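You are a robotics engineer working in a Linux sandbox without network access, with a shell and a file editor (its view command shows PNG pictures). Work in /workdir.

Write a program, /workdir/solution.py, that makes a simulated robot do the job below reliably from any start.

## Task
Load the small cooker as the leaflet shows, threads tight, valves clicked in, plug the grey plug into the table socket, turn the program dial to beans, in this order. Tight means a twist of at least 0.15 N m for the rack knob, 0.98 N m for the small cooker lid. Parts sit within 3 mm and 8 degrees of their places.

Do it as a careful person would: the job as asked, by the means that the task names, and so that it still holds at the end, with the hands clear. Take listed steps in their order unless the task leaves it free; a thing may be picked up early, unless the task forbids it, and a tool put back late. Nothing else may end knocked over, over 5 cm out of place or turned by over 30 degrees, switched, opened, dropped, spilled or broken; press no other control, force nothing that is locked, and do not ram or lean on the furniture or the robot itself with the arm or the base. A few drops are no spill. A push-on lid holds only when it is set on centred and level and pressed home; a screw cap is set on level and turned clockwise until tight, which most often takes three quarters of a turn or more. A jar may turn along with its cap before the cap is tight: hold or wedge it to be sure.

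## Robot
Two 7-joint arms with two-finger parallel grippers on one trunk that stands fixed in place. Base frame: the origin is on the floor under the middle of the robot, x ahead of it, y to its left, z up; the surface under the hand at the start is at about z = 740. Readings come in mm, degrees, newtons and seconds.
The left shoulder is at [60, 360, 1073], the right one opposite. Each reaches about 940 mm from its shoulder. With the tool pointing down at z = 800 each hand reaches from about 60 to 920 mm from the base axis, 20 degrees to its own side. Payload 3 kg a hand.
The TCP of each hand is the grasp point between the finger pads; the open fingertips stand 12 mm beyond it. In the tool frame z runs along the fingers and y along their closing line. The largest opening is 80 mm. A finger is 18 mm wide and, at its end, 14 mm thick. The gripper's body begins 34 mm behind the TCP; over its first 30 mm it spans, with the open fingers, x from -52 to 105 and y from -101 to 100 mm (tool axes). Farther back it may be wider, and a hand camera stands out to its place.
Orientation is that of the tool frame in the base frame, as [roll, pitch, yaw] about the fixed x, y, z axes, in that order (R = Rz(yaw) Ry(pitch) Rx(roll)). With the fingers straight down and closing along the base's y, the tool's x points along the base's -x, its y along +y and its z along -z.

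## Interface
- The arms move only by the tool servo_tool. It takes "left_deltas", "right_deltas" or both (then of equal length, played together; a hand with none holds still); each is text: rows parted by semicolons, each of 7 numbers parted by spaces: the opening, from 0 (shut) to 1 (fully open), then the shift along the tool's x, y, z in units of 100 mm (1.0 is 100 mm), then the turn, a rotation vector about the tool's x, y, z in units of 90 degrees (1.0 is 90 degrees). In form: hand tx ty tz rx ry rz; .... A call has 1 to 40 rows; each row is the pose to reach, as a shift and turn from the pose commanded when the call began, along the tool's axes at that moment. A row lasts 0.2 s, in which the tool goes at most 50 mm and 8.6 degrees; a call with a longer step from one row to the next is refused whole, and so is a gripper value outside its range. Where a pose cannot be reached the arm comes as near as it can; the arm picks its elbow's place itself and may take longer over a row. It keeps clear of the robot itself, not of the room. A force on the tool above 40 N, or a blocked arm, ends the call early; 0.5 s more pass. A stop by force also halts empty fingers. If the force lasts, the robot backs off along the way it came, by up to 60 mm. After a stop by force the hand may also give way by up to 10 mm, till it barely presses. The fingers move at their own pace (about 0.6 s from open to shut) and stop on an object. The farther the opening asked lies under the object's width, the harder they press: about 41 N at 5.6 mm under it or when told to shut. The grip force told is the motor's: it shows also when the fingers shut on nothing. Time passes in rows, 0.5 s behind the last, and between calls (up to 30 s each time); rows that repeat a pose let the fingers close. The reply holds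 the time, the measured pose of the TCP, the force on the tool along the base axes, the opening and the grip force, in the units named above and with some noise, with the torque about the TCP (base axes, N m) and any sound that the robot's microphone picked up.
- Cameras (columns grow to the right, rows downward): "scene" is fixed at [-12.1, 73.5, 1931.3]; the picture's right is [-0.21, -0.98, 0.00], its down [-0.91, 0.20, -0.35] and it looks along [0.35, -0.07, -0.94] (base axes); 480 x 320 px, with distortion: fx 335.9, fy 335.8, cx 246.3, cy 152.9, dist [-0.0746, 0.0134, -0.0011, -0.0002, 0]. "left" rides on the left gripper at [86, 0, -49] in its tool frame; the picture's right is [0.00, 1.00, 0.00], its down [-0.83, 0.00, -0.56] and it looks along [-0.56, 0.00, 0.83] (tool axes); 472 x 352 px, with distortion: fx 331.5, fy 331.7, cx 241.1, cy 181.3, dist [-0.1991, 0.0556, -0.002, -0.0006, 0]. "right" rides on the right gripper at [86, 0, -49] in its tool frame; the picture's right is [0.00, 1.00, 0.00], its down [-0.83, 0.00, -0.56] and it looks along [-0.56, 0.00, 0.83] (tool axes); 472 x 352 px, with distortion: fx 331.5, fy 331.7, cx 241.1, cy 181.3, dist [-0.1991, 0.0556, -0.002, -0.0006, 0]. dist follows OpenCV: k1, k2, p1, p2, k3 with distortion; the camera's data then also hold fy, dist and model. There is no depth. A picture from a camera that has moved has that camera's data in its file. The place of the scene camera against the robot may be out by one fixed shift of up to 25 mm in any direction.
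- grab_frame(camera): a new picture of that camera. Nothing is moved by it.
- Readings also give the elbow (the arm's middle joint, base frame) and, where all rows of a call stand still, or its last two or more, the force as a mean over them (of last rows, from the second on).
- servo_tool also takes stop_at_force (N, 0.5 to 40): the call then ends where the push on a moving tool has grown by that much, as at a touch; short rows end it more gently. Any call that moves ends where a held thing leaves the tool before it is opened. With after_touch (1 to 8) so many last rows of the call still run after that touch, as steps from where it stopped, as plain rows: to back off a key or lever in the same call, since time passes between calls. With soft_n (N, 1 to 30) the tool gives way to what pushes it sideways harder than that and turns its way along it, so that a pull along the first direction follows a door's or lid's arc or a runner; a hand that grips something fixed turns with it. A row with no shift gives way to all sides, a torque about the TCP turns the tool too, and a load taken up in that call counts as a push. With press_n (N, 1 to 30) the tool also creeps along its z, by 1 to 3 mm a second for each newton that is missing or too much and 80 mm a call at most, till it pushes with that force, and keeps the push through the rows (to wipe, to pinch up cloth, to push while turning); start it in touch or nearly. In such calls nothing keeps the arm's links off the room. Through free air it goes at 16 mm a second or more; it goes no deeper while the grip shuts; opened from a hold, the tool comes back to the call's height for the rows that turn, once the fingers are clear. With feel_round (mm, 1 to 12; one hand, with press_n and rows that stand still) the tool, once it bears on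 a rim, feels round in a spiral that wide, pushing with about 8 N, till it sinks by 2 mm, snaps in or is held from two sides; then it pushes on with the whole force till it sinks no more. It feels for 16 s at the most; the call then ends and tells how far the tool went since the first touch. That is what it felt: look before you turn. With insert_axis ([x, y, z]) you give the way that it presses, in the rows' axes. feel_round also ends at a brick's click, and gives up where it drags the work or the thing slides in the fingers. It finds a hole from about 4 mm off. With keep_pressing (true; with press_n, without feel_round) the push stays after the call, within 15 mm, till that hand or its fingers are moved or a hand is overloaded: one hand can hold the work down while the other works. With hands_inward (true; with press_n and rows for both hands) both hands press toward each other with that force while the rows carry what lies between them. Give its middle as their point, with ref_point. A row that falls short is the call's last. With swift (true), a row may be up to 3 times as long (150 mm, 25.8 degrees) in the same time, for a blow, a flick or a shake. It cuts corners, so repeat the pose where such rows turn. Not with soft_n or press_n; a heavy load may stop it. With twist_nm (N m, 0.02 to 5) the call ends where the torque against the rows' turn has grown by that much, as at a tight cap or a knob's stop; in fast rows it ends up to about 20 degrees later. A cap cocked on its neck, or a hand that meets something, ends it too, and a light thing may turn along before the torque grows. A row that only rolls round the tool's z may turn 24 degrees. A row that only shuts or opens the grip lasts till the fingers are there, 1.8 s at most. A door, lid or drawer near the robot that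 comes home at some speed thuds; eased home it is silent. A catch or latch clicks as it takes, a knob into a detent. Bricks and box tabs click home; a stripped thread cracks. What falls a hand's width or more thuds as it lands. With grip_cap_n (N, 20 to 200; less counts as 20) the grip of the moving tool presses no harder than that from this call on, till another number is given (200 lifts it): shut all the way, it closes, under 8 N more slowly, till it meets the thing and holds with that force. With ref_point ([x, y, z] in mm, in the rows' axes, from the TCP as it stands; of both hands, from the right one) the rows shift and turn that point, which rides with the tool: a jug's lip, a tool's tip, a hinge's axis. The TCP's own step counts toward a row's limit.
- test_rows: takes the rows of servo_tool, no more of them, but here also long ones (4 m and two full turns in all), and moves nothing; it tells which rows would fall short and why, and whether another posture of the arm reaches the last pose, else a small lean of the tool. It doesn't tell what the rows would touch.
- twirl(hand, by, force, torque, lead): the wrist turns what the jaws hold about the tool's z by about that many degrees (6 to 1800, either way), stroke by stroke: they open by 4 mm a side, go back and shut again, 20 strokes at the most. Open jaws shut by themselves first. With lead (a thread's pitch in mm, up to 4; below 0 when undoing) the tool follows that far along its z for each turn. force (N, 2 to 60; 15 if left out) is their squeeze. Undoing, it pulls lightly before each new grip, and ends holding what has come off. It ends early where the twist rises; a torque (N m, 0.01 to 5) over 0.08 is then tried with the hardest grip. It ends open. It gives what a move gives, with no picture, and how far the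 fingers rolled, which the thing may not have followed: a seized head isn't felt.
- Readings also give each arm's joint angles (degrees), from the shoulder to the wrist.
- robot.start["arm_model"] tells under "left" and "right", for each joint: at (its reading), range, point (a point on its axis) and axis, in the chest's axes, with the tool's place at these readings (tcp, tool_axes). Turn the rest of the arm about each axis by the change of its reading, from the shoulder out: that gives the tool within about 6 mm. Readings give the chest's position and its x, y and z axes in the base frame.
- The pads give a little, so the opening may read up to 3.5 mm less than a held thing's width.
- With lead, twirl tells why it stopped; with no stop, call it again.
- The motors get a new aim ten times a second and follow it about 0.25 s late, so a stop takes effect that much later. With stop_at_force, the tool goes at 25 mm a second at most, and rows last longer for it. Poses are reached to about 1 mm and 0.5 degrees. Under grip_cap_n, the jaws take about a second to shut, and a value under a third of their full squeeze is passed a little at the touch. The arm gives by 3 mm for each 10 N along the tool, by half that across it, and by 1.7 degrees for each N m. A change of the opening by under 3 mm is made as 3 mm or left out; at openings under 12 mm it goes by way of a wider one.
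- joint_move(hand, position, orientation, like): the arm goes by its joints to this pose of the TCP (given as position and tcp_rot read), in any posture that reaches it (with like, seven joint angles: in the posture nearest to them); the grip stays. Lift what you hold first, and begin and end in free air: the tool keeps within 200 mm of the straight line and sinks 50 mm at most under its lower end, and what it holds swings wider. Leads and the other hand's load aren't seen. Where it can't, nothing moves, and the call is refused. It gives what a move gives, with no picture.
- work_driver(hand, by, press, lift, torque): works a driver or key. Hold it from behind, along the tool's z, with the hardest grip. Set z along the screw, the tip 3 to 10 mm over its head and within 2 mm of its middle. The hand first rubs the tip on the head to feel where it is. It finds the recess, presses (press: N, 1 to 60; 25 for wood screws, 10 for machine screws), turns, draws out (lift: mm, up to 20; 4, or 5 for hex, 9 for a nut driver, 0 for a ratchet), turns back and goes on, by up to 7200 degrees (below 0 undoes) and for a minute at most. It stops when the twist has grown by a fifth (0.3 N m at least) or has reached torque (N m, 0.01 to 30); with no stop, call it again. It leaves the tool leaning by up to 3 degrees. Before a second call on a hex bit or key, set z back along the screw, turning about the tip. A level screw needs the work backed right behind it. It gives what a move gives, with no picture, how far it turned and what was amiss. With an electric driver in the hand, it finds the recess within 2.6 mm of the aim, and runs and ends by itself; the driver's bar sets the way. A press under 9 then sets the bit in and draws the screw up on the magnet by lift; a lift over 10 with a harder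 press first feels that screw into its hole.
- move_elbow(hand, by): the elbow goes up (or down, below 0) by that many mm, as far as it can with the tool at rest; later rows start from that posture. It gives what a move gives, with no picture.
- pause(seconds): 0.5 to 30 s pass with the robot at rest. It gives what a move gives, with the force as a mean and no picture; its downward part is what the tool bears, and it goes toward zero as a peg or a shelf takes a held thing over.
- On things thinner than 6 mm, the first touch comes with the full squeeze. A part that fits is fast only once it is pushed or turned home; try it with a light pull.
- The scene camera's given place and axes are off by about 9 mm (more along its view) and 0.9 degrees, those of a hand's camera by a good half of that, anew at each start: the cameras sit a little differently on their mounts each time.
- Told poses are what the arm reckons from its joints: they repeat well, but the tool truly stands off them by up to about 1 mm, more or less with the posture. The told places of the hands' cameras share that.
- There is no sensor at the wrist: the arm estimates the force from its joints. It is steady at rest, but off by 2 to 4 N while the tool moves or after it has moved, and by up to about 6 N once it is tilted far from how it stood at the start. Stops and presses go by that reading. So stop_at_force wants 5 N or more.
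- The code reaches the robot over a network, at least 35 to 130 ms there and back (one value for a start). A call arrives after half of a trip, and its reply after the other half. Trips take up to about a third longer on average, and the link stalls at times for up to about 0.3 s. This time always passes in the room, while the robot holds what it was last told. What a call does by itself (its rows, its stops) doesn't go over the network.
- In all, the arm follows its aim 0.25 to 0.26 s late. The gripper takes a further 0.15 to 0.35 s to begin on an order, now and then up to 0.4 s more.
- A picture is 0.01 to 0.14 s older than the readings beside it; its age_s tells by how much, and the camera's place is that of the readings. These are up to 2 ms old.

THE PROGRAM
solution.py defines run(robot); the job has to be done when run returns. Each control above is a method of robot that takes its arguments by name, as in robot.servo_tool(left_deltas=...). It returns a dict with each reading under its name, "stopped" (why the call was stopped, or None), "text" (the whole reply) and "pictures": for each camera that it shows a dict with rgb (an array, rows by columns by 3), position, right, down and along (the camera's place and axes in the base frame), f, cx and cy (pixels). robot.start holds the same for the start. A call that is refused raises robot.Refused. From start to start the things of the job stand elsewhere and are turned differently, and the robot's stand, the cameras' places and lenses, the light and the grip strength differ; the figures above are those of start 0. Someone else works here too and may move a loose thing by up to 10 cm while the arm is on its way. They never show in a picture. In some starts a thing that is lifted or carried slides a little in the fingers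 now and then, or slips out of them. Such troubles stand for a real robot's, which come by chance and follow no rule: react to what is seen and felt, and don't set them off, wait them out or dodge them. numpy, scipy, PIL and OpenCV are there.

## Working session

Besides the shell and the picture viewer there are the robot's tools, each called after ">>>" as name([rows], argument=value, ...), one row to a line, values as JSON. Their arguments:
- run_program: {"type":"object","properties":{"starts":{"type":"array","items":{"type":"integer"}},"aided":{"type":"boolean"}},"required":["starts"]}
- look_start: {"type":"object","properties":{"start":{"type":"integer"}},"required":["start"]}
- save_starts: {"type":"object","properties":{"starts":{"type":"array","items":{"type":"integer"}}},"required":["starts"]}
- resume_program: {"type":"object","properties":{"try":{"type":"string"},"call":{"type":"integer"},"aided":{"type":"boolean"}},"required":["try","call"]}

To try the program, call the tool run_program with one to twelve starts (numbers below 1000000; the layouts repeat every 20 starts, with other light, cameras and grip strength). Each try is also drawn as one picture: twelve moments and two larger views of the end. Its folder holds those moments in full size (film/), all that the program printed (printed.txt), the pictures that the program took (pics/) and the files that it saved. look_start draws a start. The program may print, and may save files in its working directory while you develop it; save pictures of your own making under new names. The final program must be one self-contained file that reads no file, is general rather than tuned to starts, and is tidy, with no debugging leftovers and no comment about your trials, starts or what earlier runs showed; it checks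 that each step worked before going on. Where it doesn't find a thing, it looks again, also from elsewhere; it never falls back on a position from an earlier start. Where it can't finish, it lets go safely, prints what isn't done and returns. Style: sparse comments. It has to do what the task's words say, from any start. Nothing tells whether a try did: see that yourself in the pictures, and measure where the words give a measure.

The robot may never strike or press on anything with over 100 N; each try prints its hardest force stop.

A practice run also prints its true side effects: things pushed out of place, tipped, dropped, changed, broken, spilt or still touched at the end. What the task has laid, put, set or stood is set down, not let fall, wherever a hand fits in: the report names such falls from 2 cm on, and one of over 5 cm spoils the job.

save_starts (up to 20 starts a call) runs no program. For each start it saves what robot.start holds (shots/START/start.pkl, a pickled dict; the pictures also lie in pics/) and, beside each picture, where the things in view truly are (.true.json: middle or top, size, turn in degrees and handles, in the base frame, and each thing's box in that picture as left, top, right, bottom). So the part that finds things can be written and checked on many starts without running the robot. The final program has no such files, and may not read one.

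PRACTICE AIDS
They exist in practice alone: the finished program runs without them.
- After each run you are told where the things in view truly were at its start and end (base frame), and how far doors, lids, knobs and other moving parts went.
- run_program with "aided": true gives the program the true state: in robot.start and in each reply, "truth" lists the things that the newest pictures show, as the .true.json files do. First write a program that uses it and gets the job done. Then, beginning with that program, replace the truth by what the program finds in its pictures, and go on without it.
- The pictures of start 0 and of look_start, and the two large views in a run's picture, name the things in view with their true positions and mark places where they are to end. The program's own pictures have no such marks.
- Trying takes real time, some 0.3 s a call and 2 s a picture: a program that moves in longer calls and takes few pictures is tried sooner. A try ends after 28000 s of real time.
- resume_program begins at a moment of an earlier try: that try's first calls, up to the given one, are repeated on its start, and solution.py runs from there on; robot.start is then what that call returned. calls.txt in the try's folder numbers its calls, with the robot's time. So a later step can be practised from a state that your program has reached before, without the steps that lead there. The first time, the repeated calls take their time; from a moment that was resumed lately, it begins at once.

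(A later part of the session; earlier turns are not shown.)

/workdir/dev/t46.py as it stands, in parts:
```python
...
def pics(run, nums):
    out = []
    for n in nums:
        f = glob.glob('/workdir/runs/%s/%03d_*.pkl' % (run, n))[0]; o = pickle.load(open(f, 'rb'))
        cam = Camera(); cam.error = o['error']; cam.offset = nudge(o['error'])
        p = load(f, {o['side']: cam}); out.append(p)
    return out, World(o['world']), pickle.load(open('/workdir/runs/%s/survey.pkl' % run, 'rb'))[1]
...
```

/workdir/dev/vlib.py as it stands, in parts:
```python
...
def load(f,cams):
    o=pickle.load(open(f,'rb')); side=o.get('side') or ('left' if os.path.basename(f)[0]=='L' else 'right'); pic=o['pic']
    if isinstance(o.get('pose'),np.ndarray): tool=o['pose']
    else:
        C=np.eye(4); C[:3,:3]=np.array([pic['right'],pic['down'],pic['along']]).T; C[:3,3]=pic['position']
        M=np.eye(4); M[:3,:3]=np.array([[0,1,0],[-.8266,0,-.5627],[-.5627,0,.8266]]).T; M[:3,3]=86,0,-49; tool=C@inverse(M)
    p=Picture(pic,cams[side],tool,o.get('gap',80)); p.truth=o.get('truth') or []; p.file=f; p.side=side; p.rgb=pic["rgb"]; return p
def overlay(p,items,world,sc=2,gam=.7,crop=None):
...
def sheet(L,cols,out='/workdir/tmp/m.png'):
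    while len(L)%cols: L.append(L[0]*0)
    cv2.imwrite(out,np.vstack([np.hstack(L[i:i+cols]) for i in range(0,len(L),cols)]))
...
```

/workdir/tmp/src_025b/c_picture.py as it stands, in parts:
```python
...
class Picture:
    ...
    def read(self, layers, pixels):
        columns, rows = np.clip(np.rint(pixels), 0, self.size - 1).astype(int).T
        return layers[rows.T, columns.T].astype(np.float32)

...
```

```bash
cd /workdir; cat src/b_arm.py src/d_plan.py
```

```text
class Chain:
    """The kinematics of one arm, for many postures at once."""

    def __init__(self, model, chest, chest_axes):
        axes = np.array(chest_axes, float).T
        self.zero = np.array(model['at'], float)
        self.low, self.high = np.array(model['range'], float).T
        self.points = np.array(model['point']) @ axes.T + chest
        self.axes = unit(np.array(model['axis']) @ axes.T)
        self.cross = np.array([np.cross(np.eye(3), a) for a in self.axes])
        self.tcp = axes @ model['tcp'] + chest
        self.tool = Rotation.from_matrix(axes @ np.array(model['tool_axes']).T).as_matrix()

    def forward(self, q):
        angles = np.radians(q - self.zero)[..., None, None]
        R, t = np.tile(np.eye(3), (len(q), 1, 1)), np.zeros((len(q), 3))
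        points, axes = [], []
        for i, K in enumerate(self.cross):
            points.append(R @ self.points[i] + t)
            axes.append(R @ self.axes[i])
            R = R @ (np.eye(3) + np.sin(angles[:, i]) * K + (1 - np.cos(angles[:, i])) * (K @ K))
            t = points[-1] - R @ self.points[i]
        return R @ self.tcp + t, R @ self.tool, np.stack(points, 1), np.stack(axes, 1)

    def solve(self, goals, q, rounds):
        q = np.maximum(q, self.low + (0, 0, 0, 30, 0, 0, 0))  # start with the elbow bent the right way
        for _ in range(rounds):
            place, R, points, axes = self.forward(q)
            off = Rotation.from_matrix(goals[..., :3, :3] @ R.transpose(0, 2, 1)).as_rotvec()
            error = np.hstack([goals[..., :3, 3] - place, 300 * off])
            miss = norm(error)
            if miss.max() < 1:
                break
            J = np.concatenate([np.cross(axes, place[:, None] - points), 300 * axes], 2).transpose(0, 2, 1)
            error *= np.minimum(1, 150 / (miss + 1e-9))[:, None]
            free = np.ones_like(q)
            for _ in range(2):
                Jf = J * free[:, None]
                pull = np.linalg.solve(Jf @ Jf.transpose(0, 2, 1) + 300 * np.eye(6), error[..., None])
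                step = np.degrees((Jf * pull).sum(1))
                free *= ~((q <= self.low) & (step < 0) | (q >= self.high) & (step > 0))
            q = np.clip(q + step, self.low, self.high)
        return q, miss

    def seeds(self, goals):
        """A few postures to start from for each goal, elbow up."""
        heading = bearing(goals[:, :3, 3] - self.points[0]) * np.sign(self.axes[0, 2])
        middle = (self.low[6] + self.high[6]) / 2
        kinds = [(0, 0, 0, 110, 0, 70, middle + roll) for roll in (-110, 0, 110)]
        kinds += [(-35 * side, 25, 30 * side, 110, -70 * side * flip, 90, middle + roll)
                  for side in (-1, 1) for flip in (-1, 1) for roll in (-80, 80)]
        kinds += [(55 * side, -20, -75 * side, 150, -50 * side, 50, middle + roll) for side in (-1, 1) for roll in (-80, 80)]
        q = np.tile(np.array(kinds, float), (len(goals), 1, 1))
        q[..., 0] += heading[:, None]
        return q

    def strain(self, q, world):
        """How awkward the postures are: near a joint's end, stretched out, or with a link near a thing."""
        margin = np.minimum(q - self.low, self.high - q)
        _, _, points, axes = self.forward(q)
        elbow, wrist = points[:, 3], points[:, 5]
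        links = [wrist + axes[:, 5] * s for s in (-60, 0, 60)] + [wrist + (elbow - wrist) * f for f in (.3, .6, 1)]
        room = world.room(np.stack(links, 1), far=130) - 70
        return (((20 / (margin + .5)) ** 2).clip(0, 200).sum(1) + 1000 * (margin[:, 3] < 3)
                + (np.maximum(0, 65 - margin[:, [0, 2]]) ** 2).sum(1) / 200 + (np.maximum(0, 50 - q[:, 3]) / 8) ** 2
                + (np.maximum(0, 40 - room) / 10) ** 3 + np.maximum(0, 1200 - elbow[:, 2]) / 100)

    def track(self, q, paths, world):
        """The worst strain met when each posture follows its own row of poses."""
        worst = np.zeros(len(q))
        for i in range(paths.shape[-3]):
            q, miss = self.solve(paths[..., i, :, :], q, 7)
            worst = np.maximum(worst, self.strain(q, world) + 1000 * (miss > 3))
        return worst

    def best_postures(self, paths, world, hints=None):
        """For each row of poses, the best posture to begin it in and the strain of following it."""
        seeds = self.seeds(paths[:, 0])
        if hints is not None:
            seeds = np.hstack([seeds, hints[:, None]])
        paths = np.repeat(paths, seeds.shape[1], 0)
        q, miss = self.solve(paths[:, 0], seeds.reshape(-1, 7), 22)
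        strain, found = np.full(len(q), 1e4), miss < 3
        if found.any():
            strain[found] = self.track(q[found], paths[found], world)
        strain = strain.reshape(seeds.shape[:2])
        return q.reshape(seeds.shape)[np.arange(len(seeds)), strain.argmin(1)], strain.min(1)


def stations(poses, step=130, angle=30):
    return [poses[0]] + [T for A, B in zip(poses, poses[1:]) for T in between(A, B, step, angle)]


def padded(paths):
    longest = max(map(len, paths))
    return np.array([path + path[-1:] * (longest - len(path)) for path in paths])


def whole_turns(A, B):
    """The whole turns about the upright that a wrist might add on its way from A to B."""
    return [spin for spin in (0, -1, 1) if abs(heading_change(A, B) + 360 * spin) < 310]


def upright_at(place, T):
    """The tool's pose at place that points straight down and keeps the heading of T."""
    return shift(*place) @ pointing(bearing(T[:3, 1]) - 90)


def raised(T, height):
    return shift(z=height) @ T


def backed(T, distance):
    return T @ shift(z=-distance)


def clicked(reply):
    heard = [line for line in reply['text'].split('\n') if line.startswith('heard')]
    return any(word in line for line in heard for word in ('snap', 'click'))


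class Link:
    """The robot and its latest readings."""

    def __init__(self, robot):
        self.robot, self.readings, self.clicks = robot, dict(robot.start), 0

    def call(self, control, **arguments):
        try:
            reply = getattr(self.robot, control)(**arguments)
        except self.robot.Refused as refusal:
            raise Failed('%s was refused: %s' % (control, refusal))
        self.readings.update(reply)
        self.clicks += clicked(reply)
        return reply


class Arm:
    def __init__(self, link, side, world):
        self.link, self.side, self.world = link, side, world
        self.sign = 1 if side == 'left' else -1
        start = link.readings
        self.chain = Chain(start['arm_model'][side], vec(*start['chest position']), start['chest axes'])
        self.opening = 80
        self.partner = self.load = self.in_hand = self.width = self.trail = None

    def reading(self, name):
        return np.array(self.link.readings['%s_%s' % (self.side, name)], float)

    @property
    def pose(self):
        T = shift(*self.reading('position'))
        T[:3, :3] = Rotation.from_euler('xyz', self.reading('tcp_rot'), degrees=True).as_matrix()
        return T

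    @property
    def gap(self):
        return float(self.reading('finger_gap'))

    @property
    def load_pose(self):
        return self.pose @ self.in_hand

    @property
    def holding(self):
        return self.load is not None and self.opening == 0 and self.gap > 1.5

    def grip_changed(self):
        """The lid's handle pries the fingers apart as it is twisted; no other load should."""
        change = self.gap - (self.width or self.gap)
        return change < -2 or change > 3 and self.load != 'lid'

    def rows(self, poses, unwrap=False):
        """With unwrap, turns go on past 180 degrees instead of changing sign."""
        rows, last = [], np.zeros(3)
        for T in inverse(self.pose) @ np.array(poses):
            turned = rotvec_of(T)
            last = min([turned, turned - 360 * unit(turned) * unwrap], key=lambda other: norm(other - last))
            rows.append([np.clip(self.opening / 80, 0, 1), *place_of(T) / 100, *last / 90])
        return {self.side + '_deltas': ';'.join(' '.join('%.5f' % v for v in row) for row in rows)}

    def play(self, poses, **options):
        while True:
            rows, poses = poses[:40], poses[40:]
            reply = self.link.call('servo_tool', **self.rows(rows), **options)
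            if self.load and self.opening == 0 and ('left the tool' in reply['text'] or self.grip_changed()):
                self.width = self.gap
                raise Failed('the %s slipped in the hand' % self.load)
            if reply['stopped'] or not poses or self.off(rows[-1]) > 20:
                return reply
            poses = between(self.pose, poses[0], 45, 8) + poses[1:]

    def line(self, goal, step=30, angle=7, **options):
        return self.play(between(self.pose, goal, step, angle) + [goal], **options)

    def off(self, goal):
        return apart(self.pose, goal)

    def go(self, goal, step=30):
        reply = self.line(goal, step)
        if not reply['stopped'] and self.off(goal) > 2:
            reply = self.line(goal, step)
        if reply['stopped'] or self.off(goal) > 5:
            raise Failed('the %s hand did not get there (%s)' % (self.side, reply['stopped'] or 'out of reach'))

    def touch(self, way, force=7):
        """Moves by way, the last of it slowly, till it meets something; tells whether it did."""
        start, goal = self.pose, shift(*way) @ self.pose
        near = shift(*unit(way) * max(0, norm(way) - 15)) @ start
        return bool(self.play(between(start, near, 5, 5) + between(near, goal, 2, 5), stop_at_force=force)['stopped'])

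    def jaws(self, opening, **options):
        self.opening = opening
        return self.play([self.pose] * 3, **options)

    def feel(self, way, force, width):
        """Feels round for the opening ahead and presses into it."""
        self.play([self.pose] * 5, press_n=force, feel_round=width, insert_axis=(way @ self.pose[:3, :3]).tolist())

    def press(self, way, force, rows=8):
        self.play([self.pose] * rows, press_n=force, insert_axis=(way @ self.pose[:3, :3]).tolist())

    def short_of(self, goal, way):
        return (place_of(goal) - place_of(self.pose)) @ way

    def points(self):
        points = hand_points(max(self.gap, self.opening))
        return np.vstack([points, carry(self.in_hand, part_points(self.load))]) if self.load else points

    def routes(self, goal):
        """The ways to goal that keep clear of the things, lowest first: up, across and down."""
        ends, points = (self.pose, goal), self.points()
        rooms = np.minimum(self.world.room_at(ends, points, floor=15), 12) - 3
        lowest = min(T[2, 3] for T in ends)
        if norm((ends[0] - goal)[:2, 3]) > 150:
            lowest = max(lowest, *(CRUISE + T[2, 3] - carry(T, points)[:, 2].min() for T in ends))
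        for height, spin in itertools.product(np.arange(lowest, max(lowest + 1, 1300), 40), whole_turns(*ends)):
            A, B = (raised(T, max(0, height - T[2, 3])) for T in ends)
            rows = between(ends[0], A, 45, 8) + between(A, B, 45, 8, spin) + between(B, goal, 45, 8)
            fine = np.array(stations([ends[0]] + rows, 23, 8))
            needed = [room + np.maximum(0, norm((fine - T)[:, :2, 3]) - 10) / 3 for room, T in zip(rooms, ends)]
            if (self.world.room_at(fine, points, floor=15) >= np.minimum(np.min(needed, 0), 25)).all():
                yield rows

    def reaches(self, poses):
        """Whether the robot reckons that the arm can follow the poses from its present posture."""
        poses = [poses[i] for i in np.unique(np.linspace(0, len(poses) - 1, 40).round().astype(int))]
        try:
            return 'fall short' not in self.link.call('test_rows', **self.rows(poses, True))['text']
        except Failed:
            return False

    def follow(self, goal, onward, limit=1000):
        """Takes the easiest route to goal that leaves the arm able to go on; tells whether there was one."""
        routes = list(itertools.islice(self.routes(goal), 6))
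        if not routes:
            return False
        paths = padded([rows[1::2] + onward for rows in routes])
        strain = self.chain.track(np.tile(self.reading('joint angles'), (len(paths), 1)), paths, self.world)
        for i in np.argsort(strain + [.1 * len(rows) for rows in routes])[:4]:
            if strain[i] < limit and self.reaches(routes[i] + onward):
                reply = self.play(routes[i] + [goal])
                if reply['stopped']:
                    raise Failed('the %s hand was stopped on its way (%s)' % (self.side, reply['stopped']))
                if 2 < self.off(goal) < 20:
                    self.line(goal)
                return self.off(goal) < 5
        return False

    def travel(self, goal, then=()):
        """Goes to goal through free air, in a posture that can go on to the poses then; tells whether it could."""
        onward = stations([goal, *then])
        best = 1000 if self.load else self.chain.best_postures(np.array([onward]), self.world)[1][0]
        for _ in range(3):
            if self.follow(goal, onward, min(best + 12, 1000)):
                return True
            if not self.ease():
                break
        if self.load not in ('pot', 'bean pan', 'rice pan') and self.rise():
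            for high in self.high_poses(goal):
                if self.refold(stations([high, raised(goal, high[2, 3] - goal[2, 3]), goal]), onward) \
                        and self.follow(goal, onward):
                    return True
        return self.follow(goal, onward, 2000)

    def strains(self, ends):
        """The strain after a short, straight move to each of the poses; it is high where a thing is in the way."""
        start, points = self.pose, self.points()
        needed = min(self.world.room_at([start], points, floor=15)[0], 12) - 3
        rooms = np.array([self.world.room_at(between(start, T, 18, 8), points, floor=15).min() for T in ends])
        q, miss = self.chain.solve(np.array(ends), np.tile(self.reading('joint angles'), (len(ends), 1)), 12)
        return self.chain.strain(q, self.world) + 1000 * (miss > 3) + 10 * np.maximum(0, needed - rooms)

    def ease(self):
        """Makes a short move that takes the arm out of an awkward posture; tells whether there was such a move."""
        start = self.pose
        righted = between(start, upright_at(place_of(start), start), 45, 25)[0]
        ends = [shift(*unit(vec(*way)) * 60) @ T for T in (start, righted)
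                for way in itertools.product((0, -1, 1), (0, -1, 1), (0, 1))]
        strains = self.strains(ends)
        for i in np.argsort(strains)[:5]:
            if strains[i] < strains[0] - 3 and self.reaches(between(start, ends[i], 18, 8)):
                return not self.line(ends[i], 18)['stopped']
        return False

    def high_poses(self, T):
        x, y, z = place_of(T)
        inward = vec(500, y / 2 + 120 * self.sign, 1190)
        return [put_at(T, vec(np.clip(x, 380, 520), y, max(z, 1190))), put_at(T, inward), upright_at(inward, T)]

    def rise(self):
        return self.pose[2, 3] > 1185 and self.pose[0, 3] < 530 \
            or any(self.follow(high, [high], 2000) for high in self.high_poses(self.pose))

    def refold(self, path, onward):
        """Goes by the joints to the start of the path, in the posture that suits it and the way onward best."""
        last = self.chain.best_postures(np.array([onward]), self.world)[0]
        for T in path[::-1]:
            last = self.chain.solve(T, last, 8)[0]
        like, strain = self.chain.best_postures(np.array([path + onward[1:]]), self.world, last)
        if strain[0] >= 1000:
            return False
        try:
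            reply = self.link.call(
                'joint_move', hand=self.side, position=place_of(path[0]).tolist(), like=like[0].tolist(),
                orientation=Rotation.from_matrix(path[0][:3, :3]).as_euler('xyz', degrees=True).tolist())
        except Failed:
            return False
        if reply['stopped']:
            raise Failed('the %s hand was stopped on its way (%s)' % (self.side, reply['stopped']))
        return True

    def bring(self, goal, then=()):
        if not self.travel(goal, then):
            raise Failed('the %s hand found no way there' % self.side)

    def park(self):
        if self.pose[1, 3] * self.sign < 540 or self.pose[2, 3] < 1100:
            self.bring(shift(400, 600 * self.sign, 1150) @ pointing(35 * self.sign))


class Grip:
    """A way to hold a part: the tool's pose in the part's frame, the opening before it and the width held, give or
    take play."""

    def __init__(self, tool, opening, width, cost=0.0, play=2.5):
        self.tool, self.opening, self.width, self.cost, self.play = tool, opening, width, cost, play


def upright(height, opening, width, pitches=(0,), yaws=(0,)):
    return [Grip(shift(z=height + max(0, abs(pitch) - 35) * .3) @ pointing(yaw, pitch), opening, width, abs(pitch) / 10)
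            for yaw in yaws for pitch in pitches]


def lying(length, opening, width):
    """Grips on a part that lies with its x up, leaning so that they also serve once it stands."""
    return [Grip(shift(9.3, 0, length) @ pointing(yaw, pitch), opening, width, cost)
            for yaw, pitch, cost in [(180, 55, 0), (180, 65, 2), (0, -62, 0), (0, -70, 2)]]


def from_above(length, opening, width, yaws, cost=0.0):
    """Grips on a part that lies with its x up and is to stay so."""
    return [Grip(shift(-7, 0, length) @ turn(y=90) @ turn(z=yaw) @ shift(-4 * np.sign(pitch), 0, 14.5 + abs(pitch) / 18)
                 @ pointing(0, pitch), opening, width, cost + abs(pitch) / 15) for yaw in yaws for pitch in (0, 25, 31, -20, -35, -50)]


def any_way_up(height, radius, opening, width, spin=0):
    """Grips on a part that stands on either end or lies with its x, turned by spin, up; the first two can tip it."""
    ways = [(21 - radius, 23, 0, -57), (21 - radius, 23, 180, 34), (0, height - 5, 0, 0),
            (max(0, 17 - radius), height / 2, 0, -90), (max(0, 17 - radius), height / 2, 180, 90)]
    return [Grip(turn(z=spin) @ end @ shift(x, 0, z) @ pointing(yaw, pitch), opening, width)
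            for end in (turn(), shift(z=height) @ turn(x=180)) for x, z, yaw, pitch in ways]


LEANS = (0, 15, -15, 28, -30, -45, -55)
GRIPS = {
    'pot': [Grip(shift(0, 92, 122) @ pointing(yaw), 40, 3.5) for yaw in (0, 180)],
    'rack': upright(105, 50, 11, yaws=range(0, 120, 20)),
    'bean pan': upright(45.5, 55, 25),
    'rice pan': upright(45.5, 55, 25),
    'knob': upright(17, 50, 29),
    'lid': [Grip(LID_HANDLE @ shift(z=3) @ pointing(yaw), 55, 17.5) for yaw in (0, 180)],
    'steam valve': upright(18, 48, 26, LEANS),
    'float valve': lying(22, 32, 12),
    'drip cup': upright(40, 58, 39.5, (0, 20, -20, 30, -30, 40, -40), (90, -90)),
    'spoon': lying(105, 36, 17),
    'plug': [Grip(shift(-16, 0, 18) @ pointing(yaw, pitch), 48, 26, cost)
             for yaw, pitch, cost in [(180, -35, 0), (0, 25, 3)]],
}
# Grips that only have to move a part across the table.
LOOSE_GRIPS = {
    'rack': upright(103, 50, 11, (0, 25, -25), range(0, 120, 30)),
    'bean pan': upright(45.5, 55, 25, (0, 15, -15, -28)),
    'rice pan': upright(45.5, 55, 25, (0, 15, -15, -28)),
    'knob': upright(17, 50, 29, LEANS),
    'lid': [Grip(LID_HANDLE @ shift(z=3) @ pointing(yaw, pitch), 55, 17.5, abs(pitch) / 10)
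            for yaw in (0, 180) for pitch in (0, 20, -20)],
    'steam valve': GRIPS['steam valve'],
    'float valve': from_above(17, 32, 12, (0, 180)) + from_above(12, 42, 22.5, (90, -90), 6)
    + from_above(18, 32, 14, (-15, 15, 165, 195), 4),
    'drip cup': upright(34, 58, 39.5, (0, 25, -25, -45), (90, -90)) + upright(34, 42, 23, (0, 25, -25, -45), (0, 180)),
    'spoon': from_above(92, 36, 17, (0, 180)),
}
TOPPLED_GRIPS = {
    'knob': any_way_up(22, 15.3, 50, 29),
    'steam valve': any_way_up(24, 13.5, 48, 26),
    'float valve': [Grip(HEADSTAND @ shift(5, 0, 16.5) @ pointing(*way), 32, 12) for way in [(180, 30), (0, -30)]],
    'drip cup': any_way_up(42, 19.8, 42, 23) + any_way_up(42, 11.7, 58, 39.5, 90),
}
LAID_OUT = {'float valve': headed((0, 90, -90, 180), on_side(6.5, 12)), 'spoon': headed((0, -45, 45), on_side(6.7, 85)),
            'drip cup': headed((0, 90)), 'lid': headed((-54, 36, 126, -144))}
ROUND = [turn(z=a) for a in range(0, 360, 15)]
SYMMETRY = {'lid': [turn()], 'plug': [turn()], 'drip cup': [turn(), turn(z=180)], 'spoon': [turn(), turn(z=180)],
            'rack': [turn(), turn(z=120), turn(z=240)]}


def spins(name, T):
    """The poses in which the part looks as it does in T; one that lies keeps its x up."""
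    return [T] if lies(T) else [T @ S for S in SYMMETRY.get(name, ROUND)]


def aligned(name, T, like):
    """T turned about the part's own axis, as far as the part's symmetry allows, to be nearest to like."""
    if name in SYMMETRY or lies(T):
        return min(spins(name, T), key=lambda other: norm(rotvec_of(inverse(like) @ other)))
    return T @ turn(z=bearing((inverse(T) @ like)[:3, 0]))


def is_large(name):
    return MODELS[name].size > 60


def hover_of(name):
    return 120 if is_large(name) else 70


class Errand:
    """Where a part may go and how it may be held, with the lift and the twist that the hand needs there."""

    def __init__(self, name, goals, grips, lift=50, twist=0):
        self.name, self.goals, self.grips, self.lift, self.twist = name, goals, grips, lift, twist


class Plan:
    """The arm and grip for an errand, with the tool's poses where it takes and leaves the part."""

    def __init__(self, cost, arm, grip, take, leave):
        self.cost, self.arm, self.grip, self.take, self.leave = cost, arm, grip, take, leave
        self.path = None

    def paths(self, errand):
        height = max(self.take[2, 3] + 70, self.leave[2, 3] + errand.lift)
        lifted, over = (raised(T, height - T[2, 3]) for T in (self.take, self.leave))
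        first = stations([backed(self.take, hover_of(errand.name)), self.take, lifted], 70)
        last = stations([over, self.leave, self.leave @ turn(z=errand.twist)])[1:]
        return [first + between(lifted, over, 130, 30, spin) + last for spin in whole_turns(lifted, over)]


def tool_costs(world, arm, name, poses, gap, way):
    """What it costs to bring the tool to each of the poses from way(pose)."""
    cost = np.maximum(0, [-arm.sign * T[1, 3] for T in poses]) / 40
    for points, scale in [(finger_points(gap), 5), (HAND, 5 if is_large(name) else 3)]:
        room = np.minimum(world.room_at(poses, points, [name], floor=15),
                          world.room_at([way(T, 30) for T in poses], points, [name]))
        cost += (np.maximum(0, 14 - room) / scale) ** 2 + 1000 * (room < 1)
    cost += 25 * (room < 5) * (way is backed) + 1000 * (World().room_at(poses, hand_points(gap)) < -1)
    free = np.flatnonzero(cost < 1000)
    if len(free):
        cost[free] += arm.chain.best_postures(np.array([[way(poses[i], 70), poses[i]] for i in free]), world)[1]
    return cost


def make_plan(world, arms, errand, shunned=()):
    """The cheapest way to run the errand, or None; it keeps away from the grips of plans that went wrong."""
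    name, plans = errand.name, []
    for arm, grip in itertools.product(arms, errand.grips):
        takes, leaves = ([T @ grip.tool for T in poses] for poses in (spins(name, world[name]), errand.goals))
        cost = tool_costs(world, arm, name, takes, grip.opening, backed)
        failed = [bad.take for bad in shunned if bad.arm is arm and norm((bad.take - takes[0])[:3, 3]) < 200]
        cost += [sum(8 + 17 * (apart(bad, T) < 45) for bad in failed) for T in takes]
        if cost.min() < 1000:
            cost = cost[:, None] + tool_costs(world, arm, name, leaves, grip.width + 10, raised) + grip.cost
            cost += np.array([[abs(heading_change(A, B)) for B in leaves] for A in takes]) / 90
            for i, j in zip(*np.unravel_index(np.argsort(cost, None)[:4], cost.shape)):
                plans.append(Plan(cost[i, j], arm, grip, takes[i], leaves[j]))
    plans = sorted((plan for plan in plans if plan.cost < 1000), key=lambda plan: plan.cost)
    rated = []
    for arm in arms:
        options = [(plan, path) for plan in [own for own in plans if own.arm is arm][:10] for path in plan.paths(errand)]
        if options:
            strains = arm.chain.best_postures(padded([path for _, path in options]), world)[1]
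            rated += [(plan.cost + strain + len(path) / 8, plan, path) for (plan, path), strain in zip(options, strains)]
    cost, plan, path = min(rated, key=lambda option: option[0], default=(1000, None, None))
    if cost < 1000:
        plan.cost, plan.path = cost, path
        return plan


def makeshift_grips(world, arms, name):
    """The easiest of many grips from above, for a part that lies awkwardly and only has to come free."""
    T, rated = world[name], []
    for yaw in range(0, 360, 15):
        frame = shift(*middle_of(name, T)[:2]) @ turn(z=yaw + bearing(T[:3, 2 * lies(T)]))
        x, y, z = carry(inverse(frame) @ T, MODELS[name].points).T
        for along in np.linspace(x.min() + 3, x.max() - 3, 5):
            held, near = (np.abs(x - along) < reach for reach in (7, 12))
            width = np.ptp(y[held])
            if np.ptp(y[near]) - 1 < width < 45:
                over = frame @ shift(along, y[held].min() + width / 2, max(foot_of(name, T)[2] + 14.5, z[held].max() - 14))
                tools = [over @ shift(-pitch / 8, 0, abs(pitch) / 18) @ pointing(0, pitch) for pitch in (0, 15, 30, -20, -35, -50)]
                costs = np.min([tool_costs(world, arm, name, tools, width + 12, backed) for arm in arms], 0)
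                grip = Grip(inverse(T) @ tools[costs.argmin()], width + 12, width, abs(along) / 4 + width / 5, width * .6)
                rated.append((costs.min() + grip.cost, grip))
    return [grip for cost, grip in sorted(rated, key=lambda pair: pair[0])[:8] if cost < 1000]


def free_spots(world, outline, name, rest=None):
    """Poses for the part on open stretches of the table that are easy to reach, the best first."""
    cooker, size = place_of(world['cooker']), MODELS[name].size
    places = table_grid(30).reshape(-1, 3)
    off_cord = (places[:, 0] < cooker[0] - size) | (places[:, 1] > cooker[1] + 200)
    places = places[(inland(outline, places) > size + 30) & off_cord]
    room = world.room(places[:, None] + np.outer((10, 60, 120, 180), UP), [name], floor=1000, far=250) - size
    reach = np.hypot(places[:, 0] - 60, np.abs(places[:, 1]) - 360)
    merit = np.minimum(room, 110) - norm(places - place_of(world[name])) / 12 - np.abs(reach - 480) / 4 \
        - np.maximum(0, np.abs(places[:, 1]) - 400) / 3
    spots = distinct([(m, shift(*place)) for m, place, r in zip(merit, places, room) if r > 25], 6, 80)
    rests = headed(range(0, 360, 45), rest) if rest is not None else LAID_OUT.get(name, [np.eye(4)])
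    return [spot @ T for _, spot in spots for T in rests]


def way_out(world, arm):
    """Rows that lift the load, first sliding it aside if something hangs over it on the table."""
    start, points = arm.pose, arm.points()
    ways = [[start, raised(start, 60)], [start, backed(start, 60)]]
    for distance, heading in itertools.product((10, 20, 35, 50), range(0, 360, 30)):
        aside = shift(*carry(turn(z=heading), vec(distance, 0, 2))) @ start
        ways.append([aside, raised(aside, 60)])
    begun = min(2, world.room_at([start], points, floor=1000)[0] - 2.5)
    stand = World(leaflet=world['leaflet'])  # its place is known less well, so it gets a wider berth

    def worth(way):
        slide, rise = (world.room_at(between(A, B, 8, 8), points, floor=1000).min() for A, B in zip([start] + way, way))
        rise = min(rise, stand.room_at(between(*way, 8, 8), points, floor=1000).min() - 16)
        return min(rise, 9) - norm(place_of(way[0]) - place_of(start)) / 8 - 100 * (slide < begun)

    on_table = foot_of(arm.load, arm.load_pose)[2] < TABLE + 30
    first, second = max(ways, key=worth) if on_table and worth(ways[0]) < 9 else ways[0]
    return between(start, first, 8, 8) + [first] + between(first, second, 15, 8) + [second]
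```

```bash
cd /workdir; cat dev/inject2.py; cat dev/inject.py; grep -a -l "was not found" runs/02[4567]*/printed.txt | while read f; do echo $f; grep -a Stopped $f; done; ls runs/027_start11 | grep -v pkl
```

```text
# dev only: lets parts fall near the end of their first carry, to exercise the recovery
INJ = {}
@hook(Job, 'bring')
def _(old, s, name, goal, *a, **k):
    if 'rng' not in INJ:
        INJ['rng'] = rng = np.random.default_rng(int(place_of(s.world['cooker']).sum() * 100))
        INJ['todo'] = {n: int(rng.choice([0, 0, 0, 5, 15, 30, 60])) for n, p in zip(SEATS, CHANCE) if rng.random() < p}
        say('TODO', INJ['todo'])
    INJ['goal'] = goal
    return old(s, name, goal, *a, **k)
CHANCE = (.25, .15, .25, .3, .4, .4, .7, .7, .8, .8)
@hook(Arm, 'play')
def _(old, arm, poses, **options):
    name = arm.load
    if name in INJ.get('todo', ()) and arm.opening == 0 and not options:
        far = lambda T: norm((middle_of(name, T @ arm.in_hand) - middle_of(name, INJ['goal']))[:2])
        if far(poses[-1]) < 2:
            d = INJ['todo'].pop(name); end = poses
            if d:
                i = next(i for i, T in enumerate(poses) if far(T) < d)
                end = poses[:i] + [next(T for T in between(([arm.pose] + poses)[i], poses[i], 2, 8) if far(T) < d)]
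            old(arm, end); say('DROP', name, d, middle_of(name, arm.load_pose)); print('drop', name, d)
            arm.opening = arm.width + (40 if name == "pot" else 12); old(arm, [arm.pose] * 3); arm.opening = 0; old(arm, [arm.pose] * 3)
            raise Failed('not dropped')
    return old(arm, poses, **options)
# dev only: lets each small part fall once during its first carry, to exercise the recovery
INJ = {}
@hook(Handler, 'take')
def _(old, s, name, p):
    if 'rng' not in INJ:
        INJ['rng'] = rng = np.random.default_rng(int(place_of(s.world['cooker']).sum() * 100))
        INJ['todo'] = {n: rng.uniform(60, 380) for n in ('knob', 'steam valve', 'float valve', 'drip cup', 'spoon', 'plug') if rng.random() < .75}
    INJ['gone'] = 0
    return old(s, name, p)
@hook(Arm, 'play')
def _(old, arm, poses, **options):
    if arm.load in INJ.get('todo', ()) and arm.opening == 0 and not options:
        last = arm.pose
        for i, T in enumerate(poses):
            INJ['gone'] += norm(place_of(T) - place_of(last)); last = T
            if INJ['gone'] > INJ['todo'][arm.load]:
                name = arm.load; del INJ['todo'][name]
                old(arm, poses[:i + 1]); say('DROP', name, middle_of(name, arm.load_pose))
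                arm.opening = arm.width + 12; old(arm, [arm.pose] * 3); arm.opening = 0; old(arm, [arm.pose] * 3)
                raise Failed('not dropped')
    return old(arm, poses, **options)
runs/024_start85/printed.txt
Stopped, as the spoon was not found. Not done: spoon, plug, dial.
runs/024_start86/printed.txt
runs/024_start87/printed.txt
runs/024_start90/printed.txt
Stopped, as the drip cup was not found. Not done: drip cup, spoon, plug, dial.
runs/025_start85/printed.txt
runs/025_start96/printed.txt
Stopped, as the bean pan was not found. Not done: bean pan, rice pan, knob, centring, lid, steam valve, float valve, drip cup, spoon, plug, dial.
runs/026_start1/printed.txt
Stopped, as the drip cup was not found. Not done: drip cup, spoon, plug, dial.
runs/026_start2/printed.txt
Stopped, as there is no way to take the steam valve. Not done: steam valve, float valve, drip cup, spoon, plug, dial.
runs/026_start3/printed.txt
Stopped, as the bean pan was not found. Not done: bean pan, rice pan, knob, centring, lid, steam valve, float valve, drip cup, spoon, plug, dial.
runs/026_start4/printed.txt
Stopped, as the spoon was not found. Not done: spoon, plug, dial.
runs/026_start5/printed.txt
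Stopped, as the bean pan was not found. Not done: bean pan, rice pan, knob, centring, lid, steam valve, float valve, drip cup, spoon, plug, dial.
runs/026_start7/printed.txt
Stopped, as the float valve was not found. Not done: float valve, drip cup, spoon, plug, dial.
runs/027_start10/printed.txt
Stopped, as the pot was not found. Not done: pot, rack, bean pan, rice pan, knob, centring, lid, steam valve, float valve, drip cup, spoon, plug, dial.
runs/027_start11/printed.txt
Stopped, as the right hand was stopped on its way (stopped in row 16 (right hand): the force on the tool passed its limit at 40 N (the readings are from after the stop); the commanded pose is now the measured one). Not done: spoon, plug, dial.
runs/027_start12/printed.txt
Stopped, as the drip cup was not found. Not done: drip cup, spoon, plug, dial.
runs/027_start13/printed.txt
Stopped, as the lid was not found. Not done: lid, steam valve, float valve, drip cup, spoon, plug, dial.
runs/027_start14/printed.txt
Stopped, as there is no way to take the knob. Not done: knob, centring, lid, steam valve, float valve, drip cup, spoon, plug, dial.
runs/027_start15/printed.txt
Stopped, as there is no way to take the knob. Not done: knob, centring, lid, steam valve, float valve, drip cup, spoon, plug, dial.
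runs/027_start8/printed.txt
Stopped, as there is no way to take the knob. Not done: knob, centring, lid, steam valve, float valve, drip cup, spoon, plug, dial.
runs/027_start9/printed.txt
Stopped, as the float valve was not found. Not done: float valve, drip cup, spoon, plug, dial.
calls.txt
film
film.png
log.txt
pics
printed.txt
solution.py
```

```bash
cd /workdir; export OMP_NUM_THREADS=1 OPENBLAS_NUM_THREADS=1; python - <<'E'
import glob,pickle
for run,name in [('026_start1','drip cup'),('027_start9','float valve'),('027_start12','drip cup'),('024_start90','drip cup')]:
    fs=sorted(glob.glob('/workdir/runs/%s/[0-9]*.pkl'%run),key=lambda f:int(f.split('/')[-1].split('_')[0]))
    seen=[]
    for f in fs[-40:]:
        o=pickle.load(open(f,'rb'))
        for t in o['truth'] or []:
            if t['name']==name: seen.append((f.split('/')[-1],t['centre'],t.get('tilt')))
    print(run,seen[-6:])
E
```

```text
026_start1 [('1127_drip.pkl', [760.0, -196.0, 752.0], 90), ('1130_drip.pkl', [760.0, -196.0, 752.0], 90), ('1133_drip.pkl', [760.0, -196.0, 752.0], 90), ('1136_drip.pkl', [760.0, -196.0, 752.0], 90), ('1139_drip.pkl', [760.0, -196.0, 752.0], 90), ('1142_drip.pkl', [760.0, -196.0, 752.0], 90)]
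027_start9 [('908_float.pkl', [787.0, -142.0, 747.0], 91), ('913_float.pkl', [787.0, -142.0, 747.0], 91), ('916_float.pkl', [787.0, -142.0, 747.0], 91), ('919_float.pkl', [787.0, -142.0, 747.0], 91), ('922_float.pkl', [787.0, -142.0, 747.0], 91), ('925_float.pkl', [787.0, -142.0, 747.0], 91)]
027_start12 [('611_drip.pkl', [705.0, -97.0, 885.0], 47), ('618_drip.pkl', [705.0, -97.0, 885.0], 47), ('622_drip.pkl', [705.0, -97.0, 885.0], 47), ('625_drip.pkl', [705.0, -97.0, 885.0], 47), ('628_drip.pkl', [705.0, -97.0, 885.0], 47), ('631_drip.pkl', [705.0, -97.0, 885.0], 47)]
024_start90 [('800_drip.pkl', [401.0, -73.0, 759.0], 67), ('803_drip.pkl', [401.0, -73.0, 759.0], 67), ('810_drip.pkl', [401.0, -73.0, 759.0], 67), ('813_drip.pkl', [401.0, -73.0, 759.0], 67), ('818_drip.pkl', [401.0, -73.0, 759.0], 67), ('821_drip.pkl', [401.0, -73.0, 759.0], 67)]
```

```bash
cd /workdir; export OMP_NUM_THREADS=1 OPENBLAS_NUM_THREADS=1; python - <<'E'
import glob,pickle
for d in sorted(glob.glob('/workdir/runs/02[4-7]_start*')):
    fs=sorted(glob.glob(d+'/[0-9]*.pkl'),key=lambda f:int(f.split('/')[-1].split('_')[0]))
    seen={}
    for f in fs:
        o=pickle.load(open(f,'rb'))
        for t in o['truth'] or []:
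            if t['centre'][0]<245 and abs(t['centre'][1])<330: seen.setdefault(t['name'],[]).append((f.split('/')[-1],t['centre'],t.get('tilt')))
    for k,v in seen.items(): print(d[-11:],k,len(v),v[0],v[-1])
E
```

```text
024_start88 steam valve 38 ('005_surve.pkl', [244.0, 22.0, 752.0], 0) ('263_steam.pkl', [244.0, 22.0, 752.0], 0)
024_start88 float valve 34 ('005_surve.pkl', [222.0, -149.0, 747.0], 91) ('284_float.pkl', [222.0, -149.0, 747.0], 91)
024_start94 float valve 45 ('005_surve.pkl', [222.0, -72.0, 747.0], 91) ('334_float.pkl', [222.0, -72.0, 747.0], 91)
025_start94 float valve 34 ('005_surve.pkl', [222.0, -72.0, 747.0], 91) ('271_float.pkl', [222.0, -72.0, 747.0], 91)
/026_start0 steam valve 15 ('005_surve.pkl', [242.0, 111.0, 752.0], 0) ('053_pot.pkl', [242.0, 111.0, 752.0], 0)
/026_start3 rack knob 119 ('005_surve.pkl', [213.0, -151.0, 751.0], 0) ('481_bean.pkl', [213.0, -151.0, 751.0], 0)
027_start11 rice spoon 111 ('587_spoon.pkl', [170.0, -13.0, 747.0], 90) ('1017_spoon.pkl', [170.0, -14.0, 747.0], 90)
027_start14 float valve 103 ('005_surve.pkl', [222.0, -72.0, 747.0], 91) ('567_knob.pkl', [222.0, -72.0, 747.0], 91)
/027_start8 steam valve 63 ('005_surve.pkl', [244.0, 22.0, 752.0], 0) ('335_knob.pkl', [244.0, 22.0, 752.0], 0)
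/027_start8 float valve 63 ('005_surve.pkl', [222.0, -149.0, 747.0], 91) ('335_knob.pkl', [222.0, -149.0, 747.0], 91)
```

```bash
cd /workdir; export OMP_NUM_THREADS=1 OPENBLAS_NUM_THREADS=1; cat > dev/t53.py <<'E'
__name__='x'; exec(open('/workdir/dev/t46.py').read())
run='027_start11'; L=[]
fs=sorted(glob.glob('/workdir/runs/%s/*_spoon.pkl'%run),key=lambda f:int(f.split('/')[-1].split('_')[0]))
nums=[int(f.split('/')[-1].split('_')[0]) for f in fs if any(t['name']=='rice spoon' and t['centre'][0]<200 for t in pickle.load(open(f,'rb'))['truth'])]
print(nums[:14])
P,w,outline=pics(run,nums[:6]); print(outline)
sheet([overlay(p,[],w,1) for p in P],3)
E
python dev/t53.py
```

```text
[587, 595, 598, 601, 604, 607, 611, 614, 621, 624, 627, 630, 633, 636]
[[   0.      1.   -572.  ]
 [  -1.     -0.02  223.56]
 [   0.     -1.   -620.  ]
 [  -1.      0.    228.  ]
 [  -1.      0.01  228.65]
 [   1.     -0.   -932.  ]
 [   1.      0.01 -929.51]]
```

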